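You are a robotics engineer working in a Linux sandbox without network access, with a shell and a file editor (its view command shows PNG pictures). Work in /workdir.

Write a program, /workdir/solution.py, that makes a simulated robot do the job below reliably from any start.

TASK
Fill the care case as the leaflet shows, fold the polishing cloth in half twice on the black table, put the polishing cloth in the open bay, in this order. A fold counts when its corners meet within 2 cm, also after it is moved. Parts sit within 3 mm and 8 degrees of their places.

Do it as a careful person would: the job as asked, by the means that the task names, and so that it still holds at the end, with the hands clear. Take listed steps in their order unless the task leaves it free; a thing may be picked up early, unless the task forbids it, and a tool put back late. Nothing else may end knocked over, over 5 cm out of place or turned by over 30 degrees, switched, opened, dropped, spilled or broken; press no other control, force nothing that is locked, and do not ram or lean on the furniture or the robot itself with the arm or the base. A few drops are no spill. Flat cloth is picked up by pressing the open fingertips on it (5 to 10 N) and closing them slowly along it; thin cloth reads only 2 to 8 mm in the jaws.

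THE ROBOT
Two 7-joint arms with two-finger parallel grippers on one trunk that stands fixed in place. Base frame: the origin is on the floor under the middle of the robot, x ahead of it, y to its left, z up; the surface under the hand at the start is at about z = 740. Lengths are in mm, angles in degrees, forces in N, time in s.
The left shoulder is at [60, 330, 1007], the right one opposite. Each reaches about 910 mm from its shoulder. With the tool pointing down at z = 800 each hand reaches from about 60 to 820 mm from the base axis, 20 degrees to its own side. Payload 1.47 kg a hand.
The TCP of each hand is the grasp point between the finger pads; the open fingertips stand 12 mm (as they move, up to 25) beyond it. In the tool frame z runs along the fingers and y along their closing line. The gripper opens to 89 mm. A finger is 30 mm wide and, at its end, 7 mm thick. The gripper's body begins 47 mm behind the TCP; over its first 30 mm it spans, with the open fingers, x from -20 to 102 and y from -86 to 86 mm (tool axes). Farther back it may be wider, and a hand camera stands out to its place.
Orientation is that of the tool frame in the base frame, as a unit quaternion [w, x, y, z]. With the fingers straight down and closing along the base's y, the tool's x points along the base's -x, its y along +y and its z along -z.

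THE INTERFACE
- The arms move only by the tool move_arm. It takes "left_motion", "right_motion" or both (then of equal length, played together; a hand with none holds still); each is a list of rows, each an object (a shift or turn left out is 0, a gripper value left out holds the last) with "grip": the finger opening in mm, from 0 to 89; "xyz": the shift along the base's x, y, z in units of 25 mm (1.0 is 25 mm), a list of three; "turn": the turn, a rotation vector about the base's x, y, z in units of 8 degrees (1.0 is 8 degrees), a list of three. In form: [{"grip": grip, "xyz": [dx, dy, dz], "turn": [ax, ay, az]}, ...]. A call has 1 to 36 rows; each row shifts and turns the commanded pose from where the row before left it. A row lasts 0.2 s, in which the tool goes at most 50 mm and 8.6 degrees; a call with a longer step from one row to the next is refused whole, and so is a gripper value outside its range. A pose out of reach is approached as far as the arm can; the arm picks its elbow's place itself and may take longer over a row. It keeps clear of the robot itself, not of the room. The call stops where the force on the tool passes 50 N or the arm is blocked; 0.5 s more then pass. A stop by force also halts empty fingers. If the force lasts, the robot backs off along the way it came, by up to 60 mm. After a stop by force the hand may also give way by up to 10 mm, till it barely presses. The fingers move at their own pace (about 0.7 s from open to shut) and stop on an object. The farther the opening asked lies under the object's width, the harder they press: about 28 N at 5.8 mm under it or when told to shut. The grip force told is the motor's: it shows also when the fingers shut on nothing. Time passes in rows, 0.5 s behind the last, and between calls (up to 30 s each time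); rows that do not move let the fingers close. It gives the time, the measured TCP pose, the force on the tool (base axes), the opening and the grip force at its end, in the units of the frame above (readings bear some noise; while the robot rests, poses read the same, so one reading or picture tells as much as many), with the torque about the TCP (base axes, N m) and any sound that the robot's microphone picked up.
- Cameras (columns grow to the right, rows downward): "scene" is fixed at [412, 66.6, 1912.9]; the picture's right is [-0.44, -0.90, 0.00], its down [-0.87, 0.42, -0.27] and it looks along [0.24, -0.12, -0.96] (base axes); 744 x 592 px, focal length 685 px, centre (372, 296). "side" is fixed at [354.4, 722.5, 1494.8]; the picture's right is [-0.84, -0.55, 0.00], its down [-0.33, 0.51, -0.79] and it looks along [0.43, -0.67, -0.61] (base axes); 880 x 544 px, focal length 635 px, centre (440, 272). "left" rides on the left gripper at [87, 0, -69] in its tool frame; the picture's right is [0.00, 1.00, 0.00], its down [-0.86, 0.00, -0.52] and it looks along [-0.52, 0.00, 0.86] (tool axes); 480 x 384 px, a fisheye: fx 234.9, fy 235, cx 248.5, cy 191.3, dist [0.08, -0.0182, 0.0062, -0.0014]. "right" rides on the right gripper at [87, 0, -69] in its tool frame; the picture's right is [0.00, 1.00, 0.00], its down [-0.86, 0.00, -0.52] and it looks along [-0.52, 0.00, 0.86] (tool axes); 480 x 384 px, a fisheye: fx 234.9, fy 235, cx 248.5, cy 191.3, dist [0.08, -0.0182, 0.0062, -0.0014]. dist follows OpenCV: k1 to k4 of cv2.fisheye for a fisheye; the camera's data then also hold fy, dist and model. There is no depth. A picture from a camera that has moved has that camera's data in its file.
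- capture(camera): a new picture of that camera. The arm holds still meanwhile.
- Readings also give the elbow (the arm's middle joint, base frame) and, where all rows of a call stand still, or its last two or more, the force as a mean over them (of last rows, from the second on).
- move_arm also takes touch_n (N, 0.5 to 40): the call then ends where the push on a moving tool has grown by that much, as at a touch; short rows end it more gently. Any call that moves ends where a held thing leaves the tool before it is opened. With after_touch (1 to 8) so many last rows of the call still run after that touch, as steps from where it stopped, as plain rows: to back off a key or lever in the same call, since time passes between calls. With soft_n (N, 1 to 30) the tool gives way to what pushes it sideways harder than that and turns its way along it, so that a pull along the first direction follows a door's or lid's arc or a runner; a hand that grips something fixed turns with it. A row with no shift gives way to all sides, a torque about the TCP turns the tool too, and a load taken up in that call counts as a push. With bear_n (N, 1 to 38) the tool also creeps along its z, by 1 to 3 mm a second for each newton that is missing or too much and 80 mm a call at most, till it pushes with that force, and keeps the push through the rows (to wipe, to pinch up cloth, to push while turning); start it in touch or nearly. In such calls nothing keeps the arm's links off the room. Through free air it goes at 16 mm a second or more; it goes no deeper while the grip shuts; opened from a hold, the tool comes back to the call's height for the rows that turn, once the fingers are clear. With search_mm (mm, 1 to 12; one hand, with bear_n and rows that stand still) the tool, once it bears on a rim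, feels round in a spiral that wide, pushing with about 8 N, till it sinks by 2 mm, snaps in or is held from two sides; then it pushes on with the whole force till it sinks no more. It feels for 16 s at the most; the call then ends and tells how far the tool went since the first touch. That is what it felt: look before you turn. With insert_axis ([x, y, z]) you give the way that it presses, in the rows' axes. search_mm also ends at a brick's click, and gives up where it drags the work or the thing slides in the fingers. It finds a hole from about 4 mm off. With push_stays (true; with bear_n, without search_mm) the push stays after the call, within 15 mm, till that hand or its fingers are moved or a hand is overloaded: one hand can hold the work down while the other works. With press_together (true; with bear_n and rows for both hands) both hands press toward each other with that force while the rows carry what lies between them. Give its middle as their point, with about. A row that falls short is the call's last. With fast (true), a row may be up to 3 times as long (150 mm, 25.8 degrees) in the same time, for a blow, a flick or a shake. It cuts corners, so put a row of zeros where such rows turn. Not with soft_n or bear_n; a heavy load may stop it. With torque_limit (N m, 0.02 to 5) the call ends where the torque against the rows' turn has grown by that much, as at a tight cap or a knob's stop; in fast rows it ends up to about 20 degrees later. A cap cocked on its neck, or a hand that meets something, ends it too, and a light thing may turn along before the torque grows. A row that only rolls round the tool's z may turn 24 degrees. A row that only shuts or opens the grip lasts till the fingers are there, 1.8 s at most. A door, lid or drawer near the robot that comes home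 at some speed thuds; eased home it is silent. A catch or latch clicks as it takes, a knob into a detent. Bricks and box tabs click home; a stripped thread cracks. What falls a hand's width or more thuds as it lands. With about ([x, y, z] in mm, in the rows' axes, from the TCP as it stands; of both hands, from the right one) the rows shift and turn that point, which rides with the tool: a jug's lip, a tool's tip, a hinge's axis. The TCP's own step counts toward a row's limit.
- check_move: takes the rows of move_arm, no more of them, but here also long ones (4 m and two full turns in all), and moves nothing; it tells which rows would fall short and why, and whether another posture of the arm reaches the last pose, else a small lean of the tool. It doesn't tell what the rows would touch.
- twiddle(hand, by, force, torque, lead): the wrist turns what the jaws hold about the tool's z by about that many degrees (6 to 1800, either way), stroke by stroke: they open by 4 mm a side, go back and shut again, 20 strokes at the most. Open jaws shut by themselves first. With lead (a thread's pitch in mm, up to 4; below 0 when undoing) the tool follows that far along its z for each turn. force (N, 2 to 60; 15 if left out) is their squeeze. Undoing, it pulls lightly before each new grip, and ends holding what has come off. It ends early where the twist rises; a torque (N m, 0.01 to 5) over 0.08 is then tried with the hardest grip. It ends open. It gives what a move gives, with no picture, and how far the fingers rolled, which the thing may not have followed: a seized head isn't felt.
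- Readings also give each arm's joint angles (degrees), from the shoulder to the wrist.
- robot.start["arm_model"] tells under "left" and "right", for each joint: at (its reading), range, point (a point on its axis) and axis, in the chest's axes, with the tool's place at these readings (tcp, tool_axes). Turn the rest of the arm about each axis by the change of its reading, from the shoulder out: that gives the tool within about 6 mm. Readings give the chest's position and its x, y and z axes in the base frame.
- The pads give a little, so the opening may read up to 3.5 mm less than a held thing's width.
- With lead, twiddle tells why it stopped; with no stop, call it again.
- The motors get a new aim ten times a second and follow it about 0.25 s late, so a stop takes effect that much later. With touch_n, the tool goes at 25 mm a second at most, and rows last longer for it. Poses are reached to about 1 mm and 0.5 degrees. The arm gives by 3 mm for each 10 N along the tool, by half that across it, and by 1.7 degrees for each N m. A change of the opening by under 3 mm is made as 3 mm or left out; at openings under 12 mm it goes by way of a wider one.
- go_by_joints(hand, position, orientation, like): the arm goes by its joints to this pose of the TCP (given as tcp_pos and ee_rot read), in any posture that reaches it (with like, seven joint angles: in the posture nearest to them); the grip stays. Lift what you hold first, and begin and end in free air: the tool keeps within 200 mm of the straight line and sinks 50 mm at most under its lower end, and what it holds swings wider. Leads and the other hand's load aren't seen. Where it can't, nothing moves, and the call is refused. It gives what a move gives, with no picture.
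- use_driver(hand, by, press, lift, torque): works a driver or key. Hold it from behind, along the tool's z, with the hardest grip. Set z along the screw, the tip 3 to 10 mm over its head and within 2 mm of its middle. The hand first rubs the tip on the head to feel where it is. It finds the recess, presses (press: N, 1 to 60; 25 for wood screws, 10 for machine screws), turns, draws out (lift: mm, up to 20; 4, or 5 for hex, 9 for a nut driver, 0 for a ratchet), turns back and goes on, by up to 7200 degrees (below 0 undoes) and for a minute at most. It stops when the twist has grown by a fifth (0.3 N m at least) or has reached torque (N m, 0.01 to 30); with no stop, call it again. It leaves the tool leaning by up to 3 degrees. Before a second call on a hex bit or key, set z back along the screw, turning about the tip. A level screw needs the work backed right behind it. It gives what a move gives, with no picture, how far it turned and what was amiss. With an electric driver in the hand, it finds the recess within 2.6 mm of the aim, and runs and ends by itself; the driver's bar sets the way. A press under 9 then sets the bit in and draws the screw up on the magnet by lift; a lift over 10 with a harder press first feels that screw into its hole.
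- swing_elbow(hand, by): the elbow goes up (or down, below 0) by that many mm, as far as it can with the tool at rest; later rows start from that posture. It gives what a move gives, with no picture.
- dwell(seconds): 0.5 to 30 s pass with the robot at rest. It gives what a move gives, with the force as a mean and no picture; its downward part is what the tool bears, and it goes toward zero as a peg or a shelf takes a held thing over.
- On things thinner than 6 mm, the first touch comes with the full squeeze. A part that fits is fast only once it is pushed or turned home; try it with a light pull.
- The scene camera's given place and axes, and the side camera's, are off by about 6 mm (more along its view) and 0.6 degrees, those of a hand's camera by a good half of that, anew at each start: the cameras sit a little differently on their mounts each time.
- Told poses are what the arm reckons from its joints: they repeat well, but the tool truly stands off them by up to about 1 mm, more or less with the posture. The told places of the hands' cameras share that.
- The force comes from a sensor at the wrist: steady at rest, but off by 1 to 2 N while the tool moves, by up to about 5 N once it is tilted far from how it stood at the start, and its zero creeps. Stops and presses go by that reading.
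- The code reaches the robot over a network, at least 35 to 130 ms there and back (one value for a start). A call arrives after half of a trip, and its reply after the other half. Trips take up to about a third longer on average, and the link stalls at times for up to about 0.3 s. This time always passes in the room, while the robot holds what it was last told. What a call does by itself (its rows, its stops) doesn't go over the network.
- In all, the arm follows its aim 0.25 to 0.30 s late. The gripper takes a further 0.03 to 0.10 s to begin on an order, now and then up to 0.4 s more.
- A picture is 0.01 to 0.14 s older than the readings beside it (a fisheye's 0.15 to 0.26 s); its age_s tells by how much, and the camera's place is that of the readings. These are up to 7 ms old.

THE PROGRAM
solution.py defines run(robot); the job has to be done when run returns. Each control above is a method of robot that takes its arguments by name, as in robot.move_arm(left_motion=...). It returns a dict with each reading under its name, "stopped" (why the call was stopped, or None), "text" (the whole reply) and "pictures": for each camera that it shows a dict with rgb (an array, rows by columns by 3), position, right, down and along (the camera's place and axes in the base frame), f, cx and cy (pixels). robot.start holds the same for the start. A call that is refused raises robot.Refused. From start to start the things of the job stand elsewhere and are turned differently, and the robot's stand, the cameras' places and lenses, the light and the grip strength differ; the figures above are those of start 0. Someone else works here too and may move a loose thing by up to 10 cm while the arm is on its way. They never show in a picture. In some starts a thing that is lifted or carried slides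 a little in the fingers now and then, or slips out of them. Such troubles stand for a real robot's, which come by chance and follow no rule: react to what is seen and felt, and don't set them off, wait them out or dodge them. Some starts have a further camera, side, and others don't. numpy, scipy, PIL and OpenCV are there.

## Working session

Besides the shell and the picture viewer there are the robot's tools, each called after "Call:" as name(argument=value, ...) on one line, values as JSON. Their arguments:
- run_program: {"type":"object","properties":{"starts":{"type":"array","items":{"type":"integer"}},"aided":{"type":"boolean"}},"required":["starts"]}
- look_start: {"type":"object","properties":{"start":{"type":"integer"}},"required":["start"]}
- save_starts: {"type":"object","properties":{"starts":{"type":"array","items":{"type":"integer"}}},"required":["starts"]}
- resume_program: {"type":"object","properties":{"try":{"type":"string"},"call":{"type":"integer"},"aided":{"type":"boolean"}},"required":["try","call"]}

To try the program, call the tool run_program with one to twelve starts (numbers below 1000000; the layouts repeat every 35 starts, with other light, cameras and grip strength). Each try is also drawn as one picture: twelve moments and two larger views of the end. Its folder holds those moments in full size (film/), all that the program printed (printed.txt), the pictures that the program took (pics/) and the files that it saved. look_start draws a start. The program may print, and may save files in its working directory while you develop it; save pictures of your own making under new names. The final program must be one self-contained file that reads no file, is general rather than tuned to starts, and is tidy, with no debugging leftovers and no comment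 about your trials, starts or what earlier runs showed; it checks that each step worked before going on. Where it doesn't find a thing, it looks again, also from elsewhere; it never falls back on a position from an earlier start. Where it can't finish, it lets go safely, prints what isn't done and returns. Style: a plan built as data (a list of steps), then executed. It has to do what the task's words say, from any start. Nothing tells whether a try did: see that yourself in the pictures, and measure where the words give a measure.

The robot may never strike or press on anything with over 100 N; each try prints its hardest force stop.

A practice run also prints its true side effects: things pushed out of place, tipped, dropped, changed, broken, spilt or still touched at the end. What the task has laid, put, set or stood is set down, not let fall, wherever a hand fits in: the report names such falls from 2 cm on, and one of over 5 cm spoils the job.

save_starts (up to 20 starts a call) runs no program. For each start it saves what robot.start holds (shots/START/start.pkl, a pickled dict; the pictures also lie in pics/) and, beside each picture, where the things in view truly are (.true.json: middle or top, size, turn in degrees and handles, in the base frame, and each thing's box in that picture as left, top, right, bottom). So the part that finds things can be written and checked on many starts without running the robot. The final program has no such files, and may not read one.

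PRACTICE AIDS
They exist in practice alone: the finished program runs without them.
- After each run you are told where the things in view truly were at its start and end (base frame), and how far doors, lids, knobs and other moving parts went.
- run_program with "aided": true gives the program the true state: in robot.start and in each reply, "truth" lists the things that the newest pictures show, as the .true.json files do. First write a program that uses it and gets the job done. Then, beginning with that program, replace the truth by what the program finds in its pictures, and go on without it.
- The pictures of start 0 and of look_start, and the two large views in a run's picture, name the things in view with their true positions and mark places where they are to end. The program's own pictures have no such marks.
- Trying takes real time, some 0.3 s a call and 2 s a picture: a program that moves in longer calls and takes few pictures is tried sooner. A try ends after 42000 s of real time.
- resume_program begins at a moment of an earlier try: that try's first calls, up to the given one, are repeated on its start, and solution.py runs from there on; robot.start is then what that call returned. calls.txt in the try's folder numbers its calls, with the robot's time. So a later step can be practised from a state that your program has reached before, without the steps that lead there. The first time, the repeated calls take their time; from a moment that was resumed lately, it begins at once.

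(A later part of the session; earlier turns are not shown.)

```bash
cd /workdir; sed -n 1,420p src/f_cloth.py
```

```text
# ---------------------------------------------------------------- the cloth

CLOTH_Z = TABLE_Z + 1.0
CORNER_GAP, CORNER_FORCE, CORNER_DEPTH, CORNER_MARGIN = 44.0, 7.0, 38.0, 17.0
RIDGE_GAP, RIDGE_FORCE, RIDGE_LEAN = 44.0, 10.0, 22.0
HANG_Z = 1050.0
FINGER_END = 7.0
ONE_LAYER = 3.3
PATIENCE = 2
VIEW_DISTANCE = {1: 470.0, 2: 420.0, 4: 300.0}
OVERHANG, CLAMP_SPACING = 22.0, 120.0
CLAMP_LEANS, FAIR_LEAN, GOOD_LEAN = range(32, 7, -3), 17, 29
FLAP_FALL, LAY_HEIGHT, ARC_POWER, LAY_LEAN = 10.5, 14.0, 1.5, 20


@dataclass(frozen=True)
class Hold:
    """A way to pinch a corner, the hand's bearing once the cloth hangs, and the way (along x) in which it is laid."""
    pose: Pose
    yaw: float
    way: float
    cost: float


@dataclass(frozen=True)
class Grasp:
    """Holds for both hands. Where they are in each other's way, one pinches first and then leans aside."""
    holds: dict
    spacing: float
    aside: dict


def jaw_pose(lower_tip, yaw, lean, gap):
    """The pose of a hand that leans away from the robot and has its lower fingertip at a place."""
    closing = np.array([np.cos(np.radians(lean)), 0.0, np.sin(np.radians(lean))])
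    return Pose.by_tip(lower_tip + closing * gap / 2, yaw, [lean, 0.0], gap).raised(FINGER_END * closing[2])


class Cloth:
    """Spreads, folds and stows the cloth."""

    def __init__(self, bench):
        self.bench, self.body = bench, bench.body
        self.seen = None
        self.expected, self.layers = None, 1
        self.doubtful = []
        self.patience, self.least_slack, self.pull_way = 0, np.inf, 1
        self.best_cover, self.idle_rounds = 0.0, 0
        self.lengths = None
        self.open_side, self.corners_near = 1.0, False

    @cached_property
    def middle(self):
        """The middle of a free patch of table, left of the case, on which both hands can work the cloth."""
        room = self.bench.room
        first = np.array([room.near + 180.0, max(self.bench.things["case"][:, 1].max() + 235.0, 20.0)])
        places = first + np.array(list(itertools.product(range(0, 80, 10), range(0, 320, 10))))
        patch = Grid([10.0, 0.0], np.array([190.0, 215.0]), 10.0).xy.reshape(-1, 2)
        intrusion = np.maximum(-room.off_leaflet(at(places[:, None] + patch, TABLE_Z)).min(1), 0.0)
        return places[np.argmin(6.0 * intrusion + 0.3 * np.abs(places - [440.0, 0.0]).sum(1))]

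    @cached_property
    def lane(self):
        """The y of the strip of table on which the halved cloth is worked: as nearly between the arms as the case allows."""
        rim = self.bench.things["case"]
        return float(np.max(rim[rim[:, 0] < self.bench.room.near + 320.0, 1] + 90.0, initial=0.0))

    @property
    def bay(self):
        case = self.bench.room.case
        return Frame(case.to_room([0.0, BAY_Y]), case.yaw)

    # -- looking

    def expect(self, xy, layers=1):
        """The cloth has been handled; the next look at it goes to this place, if one is known."""
        self.seen, self.expected, self.layers = None, xy, layers

    @property
    def sheet(self):
        self.seen = self.seen or self.survey()
        return self.seen

    def survey(self):
        """Look at the whole cloth with the right hand's camera."""
        body, room = self.body, self.bench.room
        for farther in (0.0, 40.0, 80.0, 120.0):
            if self.expected is None:
                outline, _ = find_cloth(self.bench.overlook(), room, cell=2.0)
                self.expected = self.middle if outline is None else box_around(outline)[0].xy
            floor = FLOOR_Z if room.case.outside(self.expected, CASE_HALF) < 0.0 else TABLE_Z
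            level = floor + max(3.0, 1.6 * self.layers)
            body.park(["left"])
            view = body.look_from("right", body.viewpoint("right", at(self.expected, level), VIEW_DISTANCE[self.layers] + farther))
            outline, whole = find_cloth(view, room, level)
            if whole:
                return Sheet(view, outline)
            self.expect(None if outline is None else box_around(outline)[0].xy)
        raise Trouble("the cloth is not wholly in view")

    @property
    def corners(self):
        """The folded cloth's corners. An end that droops over the table's edge looks short, and is reckoned from the other."""
        corners = self.sheet.vertices.copy()
        sides = corners[[0, 3]] - corners[1:3]
        seen = np.linalg.norm(sides, axis=1)
        if self.lengths is None or corners[:, 0].min() > self.bench.room.near - 5.0:
            self.lengths = seen
        corners[[0, 3]] = corners[1:3] + sides * np.maximum(self.lengths / seen, 1.0)[:, None]
        return corners

    def lies_flat(self):
        """While smoothing still helps, less slack is put up with."""
        if self.patience:
            return np.abs(self.sheet.lacks).max() < 7.0 and abs(self.sheet.shear) < 6.0
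        return misfit(self.sheet.whole_tips, [CLOTH, CLOTH[::-1]]) < 9.5

    def lies_folded(self, sizes, play):
        droops = self.lengths is not None and self.sheet.tips[:, 0].min() < self.bench.room.near - 10.0
        return misfit(self.corners if droops else self.sheet.tips, sizes + [size[::-1] for size in sizes]) < play

    def lies_halved(self):
        return self.lies_folded([size / [2, 1] + [-2.0, 3.0] for size in (CLOTH, CLOTH[::-1])], 14.0)

    def lies_quartered(self):
        return self.lies_folded([CLOTH / 2 - 2.0], 18.0)

    def owed_turn(self, layers):
        """The turn that brings an end of the halved cloth, or the four corners of the folded one, toward the robot."""
        if layers == 2:
            return self.open_side * 90.0 * (self.sheet.sides[1] > self.sheet.sides[0])
        return 0.0 if self.corners_near else 180.0

    def overhangs(self, layers):
        """Whether the cloth lies in the lane, with its near end standing evenly over the table's edge."""
        room = self.bench.room
        if self.owed_turn(layers) or not (self.lies_halved() if layers == 2 else self.lies_quartered()):
            return False
        room.near = find_near_edge(self.sheet.view, room, self.lane)
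        ends = self.corners[[0, 3]]
        lacks = OVERHANG - (room.near - ends[:, 0])
        return abs(lacks.mean()) < 5.0 and np.ptp(lacks) < 8.0 and abs(ends[:, 1].mean() - self.lane) < 12.0

    def lies_in_bay(self):
        return self.sheet.cover < 0.34 and self.bay.outside(self.sheet.centre, BAY_HALF / 2) < 0.0

    def clears_walls(self):
        return self.lies_in_bay() and self.bay.outside(self.sheet.outline, BAY_HALF).max() < 4.0

    # -- handling

    def rub(self, gap, stages, force):
        """Bear on the cloth while the hands go through stages, each an opening and the poses at its end."""
        poses, grips = {h: [self.body.aim[h]] for h in stages[0][1]}, [gap]
        for end_gap, ends in stages:
            begins, begin_gap = {h: p[-1] for h, p in poses.items()}, grips[-1]
            count = max(abs(end_gap - begin_gap) / 7.7, *(max(norm(p.pos[:2] - begins[h].pos[:2]) / 10.0,
                                                              abs(p.yaw - begins[h].yaw) / 5.0) for h, p in ends.items()))
            for share in np.linspace(0.0, 1.0, int(np.clip(np.ceil(count), 2, 28 // len(stages))) + 1)[1:]:
                grips.append(begin_gap + share * (end_gap - begin_gap))
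                for hand, end in ends.items():
                    poses[hand].append(begins[hand].toward(end.at_height(begins[hand].pos[2]), share))
        self.body.press({h: [p.raised(tip_length(g)) for p, g in zip(way + way[-1:] * 2, grips + grips[-1:] * 2)]
                         for h, way in poses.items()}, grips + grips[-1:] * 2, force)

    def pinch(self, poses, gap, force):
        """Press the open fingertips on the cloth, close them along it and lift a little."""
        body = self.body
        self.bench.approach(poses, gap, self.travel_height(poses))
        self.rub(gap, [(0.0, poses)], force)
        body.move({h: Pose.by_tip(p.tip(gap), p.yaw, p.lean).raised(20.0) for h, p in poses.items()}, speed=60.0, rest=2)
        if not all(self.holds(h) for h in poses):
            raise Trouble("the fingers closed without the cloth")

    def travel_height(self, poses):
        from_afar = any(norm(self.body.aim[h].pos[:2] - p.pos[:2]) > 100.0 for h, p in poses.items())
        return CLEAR_Z if from_afar else TABLE_Z + 60.0

    def holds(self, hand):
        return 0.7 < self.body.gap(hand) < 22.0

    def carry(self, ways, speed, **options):
        """Take the fingertips along ways, each a list of places with the hand's bearing there."""
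        return self.body.move({h: [self.body.reaching(h, tip, yaw) for tip, yaw in way] for h, way in ways.items()},
                              speed=speed, **options)

    def carry_both(self, stations, y, yaws, speed, leans=None, **options):
        """Take both hands side by side through stations, each an x, a height and a spacing."""
        stations = stations[:1] + [station for a, b in itertools.pairwise(stations) for station in np.linspace(a, b, 4)[1:]]
        return self.body.move({h: [self.body.reaching(h, [x, y + SIDE[h] * spacing / 2, z], yaws[h],
                                                      lean=leans[h] if leans else np.zeros(2))
                                   for x, z, spacing in stations] for h in HANDS}, speed=speed, **options)

    def let_go(self):
        """Lay down what is held of the cloth on the free patch, and lift the hands off it."""
        body = self.body
        self.expect(None)
        tips = {h: body.aim[h].tip() for h in HANDS if self.holds(h)}
        try:
            if any(tip[2] > TABLE_Z + 45.0 or tip[0] < self.bench.room.near + 10.0 for tip in tips.values()):
                here, there = np.mean(list(tips.values()), 0)[:2], self.middle + [60.0, 0.0]
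                way = [(here, 950.0), (there - [130.0, 0.0], 950.0), (there, TABLE_Z + 20.0)]
                self.carry({h: [(at(tip[:2] + xy - here, z), body.aim[h].yaw) for xy, z in way] for h, tip in tips.items()}, 160.0)
        finally:
            if tips:
                body.set_grip(list(tips), [45.0])
        body.rise(HANDS, CLEAR_Z)

    # -- spreading it

    def open_out(self):
        """One round toward a flat cloth: smooth it if little is amiss, else hang it by two places and lay it anew."""
        cover, self.lengths = self.sheet.cover, None
        if self.patience and cover > 0.7:
            self.smooth()
            return
        self.patience = 0
        self.best_cover, self.idle_rounds = (cover, 0) if cover > self.best_cover + 0.02 else (self.best_cover, self.idle_rounds + 1)
        stuck = self.idle_rounds >= 3 and cover < 0.7
        grasp = None if stuck or self.bench.room.case.outside(self.sheet.centre, CASE_HALF) < 0.0 else self.choose_grasp()
        if grasp is None:
            self.best_cover = 0.0
            self.fetch()
            return
        poses = {h: hold.pose for h, hold in grasp.holds.items()}
        self.doubtful += [(pose.tip()[:2], 0.5) for pose in poses.values()]
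        for hand, aside in grasp.aside.items():
            self.body.park([OTHER[hand]])
            self.pinch({hand: poses.pop(hand)}, CORNER_GAP, CORNER_FORCE)
            self.body.move({hand: aside})
        self.pinch(poses, CORNER_GAP, CORNER_FORCE)
        self.lay(grasp.holds, self.hang(grasp))

    def fetch(self):
        """Pinch the cloth with one hand, wherever it lies, and lay it on the free patch."""
        room, sheet = self.bench.room, self.sheet
        in_case = room.case.outside(sheet.centre, CASE_HALF) < 0.0
        spots = at(np.linspace(sheet.centre, self.bay.xy, 4), FLOOR_Z + 1.0) if in_case else at(
            sheet.ring[::40] + [45.0 * unit(sheet.centre - xy) for xy in sheet.ring[::40]], CLOTH_Z)
        hand = "right" if in_case or sheet.centre[1] < 150.0 else "left"
        yaws = [(0, self.bay.yaw + turn) for turn in range(0, 360, 90)]
        pose = next((p for spot in spots if room.inside(spot) > 35.0
                     for p in self.bench.stances(hand, spot, yaws, CORNER_GAP)), None)
        if pose is None:
            raise Trouble("the cloth is out of reach")
        self.body.park([OTHER[hand]])
        self.pinch({hand: pose}, CORNER_GAP, CORNER_FORCE)
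        way = heading(-SIDE[hand] * 90.0)
        stations = [(pose.tip(), 1080.0), (self.middle - 110.0 * way - [30.0, 0.0], 1080.0),
                    (self.middle + 70.0 * way - [30.0, 0.0], TABLE_Z + 25.0)]
        self.carry({hand: [(at(xy, z), pose.yaw) for xy, z in stations]}, 200.0)
        self.set_down([hand], way)

    def corner_holds(self, hand, corner, way):
        """The ways to pinch a corner of a cloth that is to be laid this way, the best first.

        A ridge along the hem between the hands lets the cloth hang widest and is easily spread again.
        """
        hem, side = (heading(bearing(-corner.out) + SIDE[hand] * way * turn) for turn in (45.0, -45.0))
        turn = wrap(-SIDE[hand] * 90.0 - bearing(hem))
        out = self.body.outward(hand, self.middle + [0.0, SIDE[hand] * 130.0])
        for cost, closing, inset in ((0.0, side, CORNER_DEPTH * side + CORNER_MARGIN * hem),
                                     (0.5, hem, CORNER_DEPTH * hem + CORNER_MARGIN * side), (0.6, corner.out, -46.0 * corner.out)):
            yaws = sorted((wrap(bearing(closing) + turn + quarter) for quarter in (90.0, -90.0)), key=lambda yaw: -SIDE[hand] * yaw)
            for yaw in yaws:
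                pose = next(self.bench.stances(hand, at(corner.xy + inset, CLOTH_Z), [(0, yaw - turn)], CORNER_GAP, 21), None)
                if pose and abs(pose.yaw + turn - out) < ROLL_RANGE:
                    yield Hold(pose, pose.yaw + turn, way, cost)

    def worth(self, corner):
        """A corner that was just held may be bunched, and one that felt thick is none of the cloth's own."""
        return (corner.score + 0.1) * min((trust for xy, trust in self.doubtful if norm(corner.xy - xy) < 65.0), default=1.0)

    def kinship(self, first, second, way):
        """How likely two corners share a hem that runs clockwise (way 1) or counterclockwise from the first."""
        distance, girth = norm(first.xy - second.xy), len(self.sheet.ring)
        around = way * (first.along - second.along) % girth
        if distance < 100.0 or around > 0.55 * girth:
            return 0.0
        if distance > CLOTH.max() + 12.0 or around > CLOTH.max() + 30.0:
            return 0.15
        if np.take(self.sheet.bends, first.along - way * np.arange(around), mode="wrap").min() < -28.0:
            return 0.35
        if around < distance + 15.0:
            return np.interp(distance, CLOTH.min() - [35.0, 15.0], [0.5, 1.5])
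        return 1.0

    def pairs(self):
        """Places for the left and the right hand, each pair with the way to lay the cloth and with its promise."""
        corners = sorted(self.sheet.corners(), key=self.worth, reverse=True)[:6]
        for (first, second), way in itertools.product(itertools.permutations(corners, 2), (1, -1)):
            yield self.worth(first) * self.worth(second) * self.kinship(first, second, way), first, second, way
        for corner, way in itertools.product(corners, (1, -1)):
            for point in self.sheet.hem_points(corner, way) if corner.score > 0.3 else ():
                value = 0.8 * self.worth(corner) * self.worth(point)
                yield value, point, corner, way
                yield value, corner, point, -way

    def hanging_poses(self, holds, spacing):
        x, y = self.middle
        return {h: self.body.reaching(h, [x - 90.0 * hold.way, y + SIDE[h] * spacing / 2, HANG_Z + 10.0], hold.yaw)
                for h, hold in holds.items()}

    def arranged(self, holds, slack):
        """The least awkward grasp with these holds in which the hands keep clear of each other, and its cost."""
        body = self.body
        poses = {h: hold.pose for h, hold in holds.items()}
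        spacing = float(np.clip(norm(poses["left"].tip() - poses["right"].tip()) + 0.4 * slack, 125.0, 240.0))
        ends = self.hanging_poses(holds, spacing)
        asides = [(0.0, {})] + sorted(
            ((0.1 + shift / 250.0, {h: Pose.by_tip(poses[h].tip() + [0.0, SIDE[h] * shift, 35.0], poses[h].yaw, [0.0, -SIDE[h] * 34.0])})
             for h in HANDS for shift in (0.0, 30.0, 60.0)), key=lambda aside: aside[0])
        for cost, aside in asides:
            starts = {**poses, **aside}
            if (all(body.spans(h, pose) and self.bench.clearance(pose, 5.0) > 5.0 for h, pose in aside.items())
                    and all(body.apart({h: starts[h].toward(ends[h], share) for h in HANDS}, CORNER_GAP * (share == 0.0))
                            for share in np.linspace(0.0, 1.0, 5))):
                return cost, Grasp(holds, spacing, aside)
        return 1.0, None

    def choose_grasp(self):
        """The most promising grasp. When nothing was gained twice, a flap lies along a side: then take a side's ends."""
        best, chosen = 0.0, None
        for value, first, second, way in sorted(self.pairs(), key=lambda pair: -pair[0]):
            leftward = unit(first.xy - second.xy)[1]
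            if self.idle_rounds % 3 == 2 and leftward > 0.7:
                value *= 0.3
            if value <= best or leftward < -0.6:
                continue
            slack = way * (first.along - second.along) % len(self.sheet.ring) - norm(first.xy - second.xy)
            for pair in itertools.product(self.corner_holds("left", first, way), self.corner_holds("right", second, way)):
                promise = value * np.prod([0.95 - 0.5 * hold.cost + 0.05 * way for hold in pair])
                cost, grasp = self.arranged(dict(zip(HANDS, pair)), slack) if promise > best else (1.0, None)
                if promise * (1.0 - cost) > best:
                    best, chosen = promise * (1.0 - cost), grasp
        return chosen

    def hang(self, grasp):
        """Hang the cloth taut between the hands and return their spacing."""
        body = self.body
        poses = self.hanging_poses(grasp.holds, grasp.spacing)
        body.move({h: [body.lifted(h, body.aim[h], 70.0), poses[h]] for h in HANDS})
        body.move(self.hanging_poses(grasp.holds, CLOTH.max()), speed=25.0, touch_n=2.0)
        if not all(self.holds(h) for h in HANDS):
            raise Trouble("a corner left the fingers")
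        return norm(body.aim["left"].tip() - body.aim["right"].tip()) - 4.0

    def lay(self, holds, spacing):
        """Lay the hanging cloth by drawing it along the table; a last step back lays the held hem outward."""
        x, y = self.middle
        way = holds["left"].way
        yaws = {h: holds[h].yaw for h in HANDS}
        begin, end = x - 90.0 * way, x + 85.0 if way > 0 else self.bench.room.near + 90.0
        start = next((s for s in begin - way * np.arange(135.0 if way > 0 else 95.0, 0.0, -5.0) if all(self.body.spans(
            h, self.body.reaching(h, [s, y + SIDE[h] * spacing / 2, HANG_Z], yaws[h])) for h in HANDS)), begin)
        slope = [(begin, HANG_Z + 10.0), (start, HANG_Z), (start + way * 25.0, 995.0), (end - way * 70.0, 822.0), (end, TABLE_Z + 44.0)]
        self.carry_both([(s, z, spacing) for s, z in slope], y, yaws, 200.0)
        self.carry_both([(end - way * 38.0, TABLE_Z + 9.0, spacing)], y, yaws, 80.0)
        self.set_down(HANDS, np.array([way, 0.0]))
        self.patience, self.least_slack, self.pull_way = PATIENCE, np.inf, way

    def set_down(self, hands, way):
        """Spread the pinched ridges under light pressure, then draw the cloth on a little, which takes the slack out."""
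        body = self.body
        self.doubtful = [(body.aim[h].tip()[:2] + 50.0 * way, 0.6 if body.gap(h) < ONE_LAYER else 0.2) for h in hands]
        body.move({h: body.lifted(h, body.aim[h], TABLE_Z + 6.0 - body.aim[h].tip()[2]) for h in hands}, speed=80.0)
        closings = {h: heading(body.aim[h].yaw + 90.0) for h in hands}
        spread = {h: body.aim[h].shifted(at(c * (c @ way) * CORNER_GAP / 2, 0.0)) for h, c in closings.items()}
        drawn = {h: p.shifted(at(34.0 * way + [0.0, SIDE[h] * 5.0], 0.0)) for h, p in spread.items()}
        stages = [poses for poses in (spread, drawn) if all(body.spans(h, p, -4.0) for h, p in poses.items())]
        self.rub(0.0, [(CORNER_GAP, poses) for poses in stages or [{h: body.aim[h] for h in hands}]], 4.0)
        body.rise(hands, TABLE_Z + 80.0)
        self.expect(self.middle)

    def pulls(self):
        """Corners for the left and the right hand, with how to draw each: along the short diagonal, or a hem outward."""
        tips, lacks, shear = self.sheet.whole_tips, self.sheet.lacks, self.sheet.shear
        if lacks.max() < 9.0 and abs(shear) > 5.0:
            ends = [1, 3] if shear > 0.0 else [0, 2]
            yield ends, [(abs(shear) / 4 + 2.5) * unit(tips[k] - self.sheet.centre) for k in ends]
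        for way in (self.pull_way, -self.pull_way):
            ends, backs, hem = ([1, 2], [0, 3], 1) if way > 0 else ([0, 3], [1, 2], 3)
            self.pull_way = -way
            for most in (50.0, 30.0, 15.0):
                yield ends, [np.clip(lacks[side] + 10.0, 10.0, most) * unit(tips[end] - tips[back])
                             + np.clip(lacks[hem] / 2 + 5.0, 5.0, 20.0) * unit(tips[end] - tips[other])
                             for side, end, back, other in zip((0, 2), ends, backs, ends[::-1])]

    def smooth(self):
        """Press on two corners and draw them outward, which takes the slack out."""
        body, sheet = self.body, self.sheet
        self.patience, self.least_slack = self.patience - 1, min(self.least_slack, sheet.slack)
        for ends, shifts in self.pulls():
            goals = [at(tip + 20.0 * unit(sheet.centre - tip) + shift, CLOTH_Z + 25.0) for tip, shift in zip(sheet.tips[ends], shifts)]
            for yaw in (60.0, 100.0, 10.0):
                pulled = {h: body.reaching(h, goal, SIDE[h] * yaw).raised(-25.0) for h, goal in zip(HANDS, goals)}
                if (self.bench.room.inside(sheet.tips[ends] + shifts).min() > 6.0
                        and min(self.bench.clearance(pose, 0.0) for pose in pulled.values()) > 3.0):
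                    self.bench.approach({h: pulled[h].shifted(-at(shift, 0.0)) for h, shift in zip(HANDS, shifts)}, 0.0)
                    self.rub(0.0, [(0.0, pulled)], 3.0)
                    body.rise(HANDS, TABLE_Z + 60.0)
                    self.expect(sheet.tips.mean(0))
                    if self.sheet.slack < self.least_slack - 3.0:
                        self.patience = PATIENCE
                    return

    # -- folding it

    def halve(self):
        """Pinch the cloth's cross line at both ends, lift it so that the halves hang together, and lay it down.

        Shear sets the upper half off a little along the fold. The cloth will be turned so that the lower half, which
        goes round the outside of the second fold, is the longer one at the end that is carried over.
        """
        body = self.body
        tips = self.sheet.whole_tips
        depth = (sides_of(tips) + self.sheet.lacks)[0]
        middles = tips[:2].mean(0) - tips[2:].mean(0)
```

```bash
cd /workdir; sed -n 420,630p src/f_cloth.py
```

```text
        middles = tips[:2].mean(0) - tips[2:].mean(0)
        square = across(self.sheet.vertices[1:3].mean(0) - self.sheet.vertices[[0, 3]].mean(0))
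        line, spacing = 0.3 * unit(middles) + 0.7 * unit(square), norm(middles) - 32.0
        options = [self.bench.stances(h, at(tips.mean(0) + SIDE[h] * unit(line) * spacing / 2, CLOTH_Z),
                                      [(0, bearing(line)), (0, bearing(-line))], RIDGE_GAP) for h in HANDS]
        pairs = sorted(itertools.product(*(itertools.islice(o, 20) for o in options)),
                       key=lambda pair: sum(norm(p.lean) ** 2 for p in pair))
        poses = next((dict(zip(HANDS, p)) for p in pairs if body.apart(dict(zip(HANDS, p)), RIDGE_GAP)), None)
        if poses is None:
            raise Trouble("the hands do not fit at the cloth's cross line")
        self.patience, self.least_slack, self.best_cover = PATIENCE, np.inf, 0.0
        self.open_side = 1.0 if 0.6 * self.sheet.shear > 0.15 * (depth - CLOTH.mean()) else -1.0
        self.pinch(poses, RIDGE_GAP, RIDGE_FORCE)
        x, y = self.middle
        leg, end = depth / 2 - 15.0, x - 70.0
        yaws = {h: poses[h].yaw + 90.0 - bearing(line) for h in HANDS}
        leans = {h: poses[h].lean + [RIDGE_LEAN, 0.0] for h in HANDS}

        def follow(stations, **options):
            self.carry_both([(end + s, TABLE_Z + z, spacing) for s, z in stations], y, yaws, 120.0, leans, **options)

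        body.move({h: body.lifted(h, body.aim[h], leg + 5.0) for h in HANDS}, speed=120.0)
        follow([(215.0, leg + 25.0)], rest=2)
        follow([(200.0, leg + 2.0), (155.0, leg - 12.0), (110.0, leg - 42.0), (60.0, leg - 85.0), (15.0, 14.0), (0.0, 12.0)])
        body.set_grip(HANDS, [26.0])
        follow([(-18.0, 20.0), (-48.0, 22.0), (-55.0, 80.0)])
        self.expect(np.array([end + 45.0, y]), 2)
        self.doubtful = []

    def slide(self, here, there, offsets, level):
        """Slide the folded cloth from one frame to another under the open fingertips, both equally low all the way."""
        body = self.body
        for lean, hand, offset in itertools.product(sorted(range(-18, 19, 6), key=abs), ("right", "left"), offsets):
            turns = 360.0 * round((body.outward(hand, here.xy) - offset - (here.yaw + there.yaw) / 2) / 360.0)
            start, end = (Pose.by_tip(at(frame.xy, level), frame.yaw + offset + turns, lean * heading(frame.yaw + offset), OPEN)
                          for frame in (here, there))
            if all(body.reaches(hand, pose) and body.spans(hand, pose.raised(25.0)) and self.bench.clearance(pose, OPEN) > 3.0
                   for pose in (start, start.toward(end, 0.5), end)):
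                body.park([OTHER[hand]])
                self.bench.approach({hand: start}, OPEN)
                self.rub(OPEN, [(OPEN, {hand: end})], 4.0)
                body.rise([hand], level + 60.0)
                return
        raise Trouble("the folded cloth is out of reach")

    def slide_to_edge(self, layers):
        """First turn the folded cloth, wholly on the table; then push its end out over the table's edge."""
        near, corners, turn = self.bench.room.near, self.corners, self.owed_turn(layers)
        here = Frame(corners.mean(0), bearing(corners[0] - corners[3]) - 90.0)
        if turn:
            reach = norm(corners[0] - corners[2]) / 2
            y = max(self.lane, self.bench.things["case"][:, 1].max() + reach + 8.0)
            there = Frame(np.array([near + reach + 5.0, y]), turn + 5.0 * np.sign(turn))
        else:
            there = Frame(np.array([near - OVERHANG + norm(corners[[0, 3]].mean(0) - here.xy), self.lane]), 0.0)
        lengthwise = (0.0, 180.0) if turn else (90.0, -90.0)
        self.slide(here, there, lengthwise if layers == 2 else (-45.0, 45.0, -135.0, 135.0), CLOTH_Z + layers)
        self.expect(there.xy, layers)
        self.lengths, self.corners_near = None if turn else self.lengths, layers == 4

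    def clamp_paths(self, grips, lean):
        """The poses and openings with which hands, each at a y and with a bearing, get at the overhanging end.

        The lower finger goes down before the end and comes up under it; then the upper one closes on it.
        """
        near = self.bench.room.near
        depth = min(32.0, OPEN * np.sin(np.radians(lean)) - 7.0)
        back = max(OVERHANG - depth * np.tan(np.radians(lean)), 5.0)
        stages = [*((-OVERHANG - 10.0, z, OPEN) for z in (6.0, -depth / 2, -depth)), (-back - 8.0, -depth, OPEN),
                  *np.linspace([-back, -depth, OPEN], [-5.0, 0.0, 57.0], 5),
                  *((-2.0, 0.0, gap) for gap in np.linspace(50.0, 15.0, 6)), (-3.0, 2.0, 7.0), (-4.0, 4.0, 0.0), (-4.0, 4.0, 0.0)]
        return ({h: [Pose.by_tip([near + 30.0, y, CLEAR_Z], yaw, [12.0, 0.0])]
                 + [jaw_pose(np.array([near + x, y, TABLE_Z + z]), yaw, lean, gap) for x, z, gap in stages]
                 for h, (y, yaw) in grips.items()}, [gap for _, _, gap in stages])

    def clamp_lean(self, grips):
        """How far the hands can lean at the table's edge, close as it is to the trunk; zero if not far enough."""
        return next((lean for lean in CLAMP_LEANS if self.body.could(
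            {h: [path[k] for k in (0, 1, 3, 5, -1)] for h, path in self.clamp_paths(grips, lean)[0].items()})), 0.0)

    def clamp(self, choices, enough):
        """Clamp the overhanging end by its faces with the first choice of grips that can lean enough; return it and its lean."""
        body = self.body
        body.rise(HANDS, CLEAR_Z)
        lean, choice = max(((self.clamp_lean(grips), k) for k, grips in enumerate(choices)), key=lambda pair: min(pair[0], enough))
        if not lean:
            raise Trouble("the table's edge is too close to the trunk")
        paths, gaps = self.clamp_paths(choices[choice], lean)
        body.move({h: path[0] for h, path in paths.items()}, grip=OPEN)
        body.move({h: path[1] for h, path in paths.items()}, speed=160.0)
        body.work({h: path[1:10] for h, path in paths.items()}, gaps[:9])
        body.work({h: path[10:] for h, path in paths.items()}, gaps[9:])
        if not all(self.holds(h) for h in paths):
            body.work({h: path[:0:-1] for h, path in paths.items()}, gaps[::-1])
            raise Trouble("the fingers closed without the cloth")
        self.lengths = None
        return choice, lean

    def unclamp(self, hands, way):
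        """Open a little and draw the fingers out from under the cloth's end, which falls flat that way."""
        body = self.body
        body.set_grip(hands, [26.0])
        body.move({h: [body.aim[h].shifted(at(along * way, up)) for along, up in ((20.0, 10.0), (24.0, 48.0))] for h in hands}, speed=80.0)
        body.rise(hands, CLEAR_Z)

    def quarter(self):
        """Clamp the halved cloth's near end, with both hands where they fit, and carry it over onto the far end."""
        body, corners = self.body, self.corners
        y, width = corners[[0, 3], 1].mean(), corners[0, 1] - corners[3, 1]
        length, flaps = (corners[1:3, 0] - corners[[0, 3], 0]).mean(), self.bench.room.near - corners[[0, 3], 0]
        choices = [{h: (y + SIDE[h] * CLAMP_SPACING / 2, SIDE[h] * 90.0) for h in HANDS}, {"right": (y + 45.0 * self.open_side, 90.0)}]
        self.corners_near = False
        choice, lean = self.clamp(choices, FAIR_LEAN)
        grips = choices[choice]

        def poses(stations, lowest=0.0):
            """Each station is an x, a height, a lean, a shift along y, and by how much the left corner leads.

            The right hand stays above a lowest height where its camera has to pass over the parts.
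            """
            return {h: [Pose.by_tip([x + lead * (place - y) / width, place + aside, TABLE_Z + max(z, lowest * (h == "right"))],
                                    yaw - np.degrees(lead / width), [lean, 0.0]) for x, z, lean, aside, lead in stations]
                    for h, (place, yaw) in grips.items()}

        height = length / 2 - OVERHANG + 8.0
        start = self.bench.room.near - 4.0 - np.clip(corners[1:3, 0].mean() - 600.0 + 0.5 * y, 6.0, height - 44.0)
        backs = [poses([(start, 8.0, lean, 0.0, 0.0)]) for lean in (min(lean, 20.0), 14.0, 8.0)]
        body.move(next(filter(body.could, backs), backs[-1]), speed=60.0, rest=2)
        if not all(self.holds(h) for h in grips):
            raise Trouble("the fingers closed without the cloth")
        top = start + height - 10.0
        body.move(poses([(start + 22.0, 32.0, 14.0, 0.0, 0.0), (top, height, 3.0, 0.0, 0.0)]), speed=100.0, rest=2)
        far = self.far_end(top + 40.0)
        left, right = far[:, 0] - flaps - FLAP_FALL
        goal, aside, lead = (left + right) / 2, far[:, 1].mean() - y, left - right
        lean = next((-lean for lean in range(LAY_LEAN, -20, -2)
                     if all(body.spans(h, way[0]) for h, way in poses([(goal + 24.0, 62.0, -lean, aside, lead)]).items())), 20.0)
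        angles = np.linspace(0.0, np.pi / 2, 9)[1:]
        arc = [(top + on * (goal - top), LAY_HEIGHT + up * (height - LAY_HEIGHT), 3.0 + on * (lean - 3.0), min(3.0 * on, 1.0) * aside, on * lead)
               for on, up in np.abs([np.sin(angles), np.cos(angles)]).T ** (2.0 / ARC_POWER)]
        onward = arc[-3:] + [(goal + 24.0, LAY_HEIGHT + 10.0, lean, aside, lead)]
        lowest = next((z for z in LAY_HEIGHT + np.arange(0.0, 30.0, 4.0) if self.bench.is_clear(poses(onward, z)["right"], 26.0)), 44.0)
        body.move(poses(arc, lowest), speed=80.0)
        self.unclamp(list(grips), heading(0.0))
        self.expect(far.mean(0) - [75.0, 0.0], 4)

    def far_end(self, beyond):
        """The left and right corner of the end that lies on the table, as seen by the right hand that holds the other end."""
        view = self.body.look("right")
        outline, _ = find_cloth(view, self.bench.room, TABLE_Z + 3.0)
        if outline is None or (outline[:, 0] > beyond).sum() < 200:
            raise Trouble("the cloth's far end is not in view")
        return Sheet(view, outline[outline[:, 0] > beyond]).vertices[1:3]

    # -- stowing it

    def landings(self, aside):
        """The best way to draw the cloth over a wall into the bay with the camera to either side, the better one first.

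        Each is the hand's bearing at the table's edge, the way in which it draws, and its poses on that way.
        """
        body, options = self.body, []
        slope = [(-200.0, RIM_Z + 160.0), (-190.0, RIM_Z + 100.0), (-150.0, RIM_Z + 35.0), (-105.0, RIM_Z - 5.0),
                 (-60.0, FLOOR_Z + 14.0), (0.0, FLOOR_Z + 13.0)]
        for turn, side, lean in itertools.product((0.0, 90.0, 180.0), (90.0, -90.0), range(-15, 26, 5)):
            way = heading(self.bay.yaw + turn)
            tip = at(self.bay.xy + 44.0 * way + aside * across(-way), FLOOR_Z + 13.0)
            out = body.outward("right", tip)
            yaw = out + wrap(bearing(-way) + side - out)
            last = body.reaching("right", tip + [0.0, 0.0, 30.0], yaw, lean=-lean * way).raised(-30.0)
            path = [body.lifted("right", last.shifted(at(along * way, 0.0)), z - tip[2]) for along, z in slope]
            if (abs(yaw - out) < ROLL_RANGE and last.lean @ heading(out) < 26.0 and all(body.spans("right", pose) for pose in path)
                    and min(self.bench.clearance(pose, 5.0) for pose in path) > 3.0
                    and min(self.bench.clearance(pose, 26.0) for pose in (last, last.shifted(at(20.0 * way, 10.0)))) > 3.0):
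                options.append((abs(last.lean @ way + 22.0) + abs(last.lean @ across(way)) + abs(yaw - side) / 40.0, side, way, path))
        if not options:
            raise Trouble("the hand does not fit into the bay")
        options.sort(key=lambda option: option[0])
        return [next(option[1:] for option in options if option[1] == side) for side in dict.fromkeys(option[1] for option in options)]

    def stow(self):
        """Clamp the folded cloth by its loose corners, draw it over the case's wall into the bay and leave it there."""
        body, corners = self.body, self.corners
        y = corners[3, 1] + 35.0 if self.open_side > 0.0 else corners[0, 1] - 35.0
        self.bench.check_case()
        landings = self.landings(y - corners[[0, 3], 1].mean())
        side, way, path = landings[self.clamp([{"right": (y, side)} for side, _, _ in landings], GOOD_LEAN)[0]]
        body.move({"right": Pose.by_tip(body.aim["right"].tip() + [90.0, 0.0, 135.0], side, [12.0, 0.0])}, speed=120.0, rest=2)
        if not self.holds("right"):
            raise Trouble("the fingers closed without the cloth")
        lifted = body.aim["right"].raised(RIM_Z + 220.0 - body.aim["right"].tip()[2])
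        above = body.reaching("right", at(self.bay.xy, RIM_Z + 220.0), path[0].yaw)
        body.move({"right": [lifted, above, path[0]]}, speed=160.0)
        body.move({"right": path[1:]}, speed=80.0)
        if not self.holds("right"):
            raise Trouble("the cloth left the fingers")
        self.unclamp(["right"], way)
        self.expect(self.bay.xy, 4)

    def centre_in_bay(self):
        """Slide the cloth to the bay's middle, square to its walls."""
        here = self.sheet.frame
        there = Frame(self.bay.xy, here.yaw + wrap(self.bay.yaw - here.yaw, 90.0))
        self.slide(here, there, (-45.0, 45.0, -135.0, 135.0), FLOOR_Z + 8.0)
        self.expect(there.xy, 4)
```

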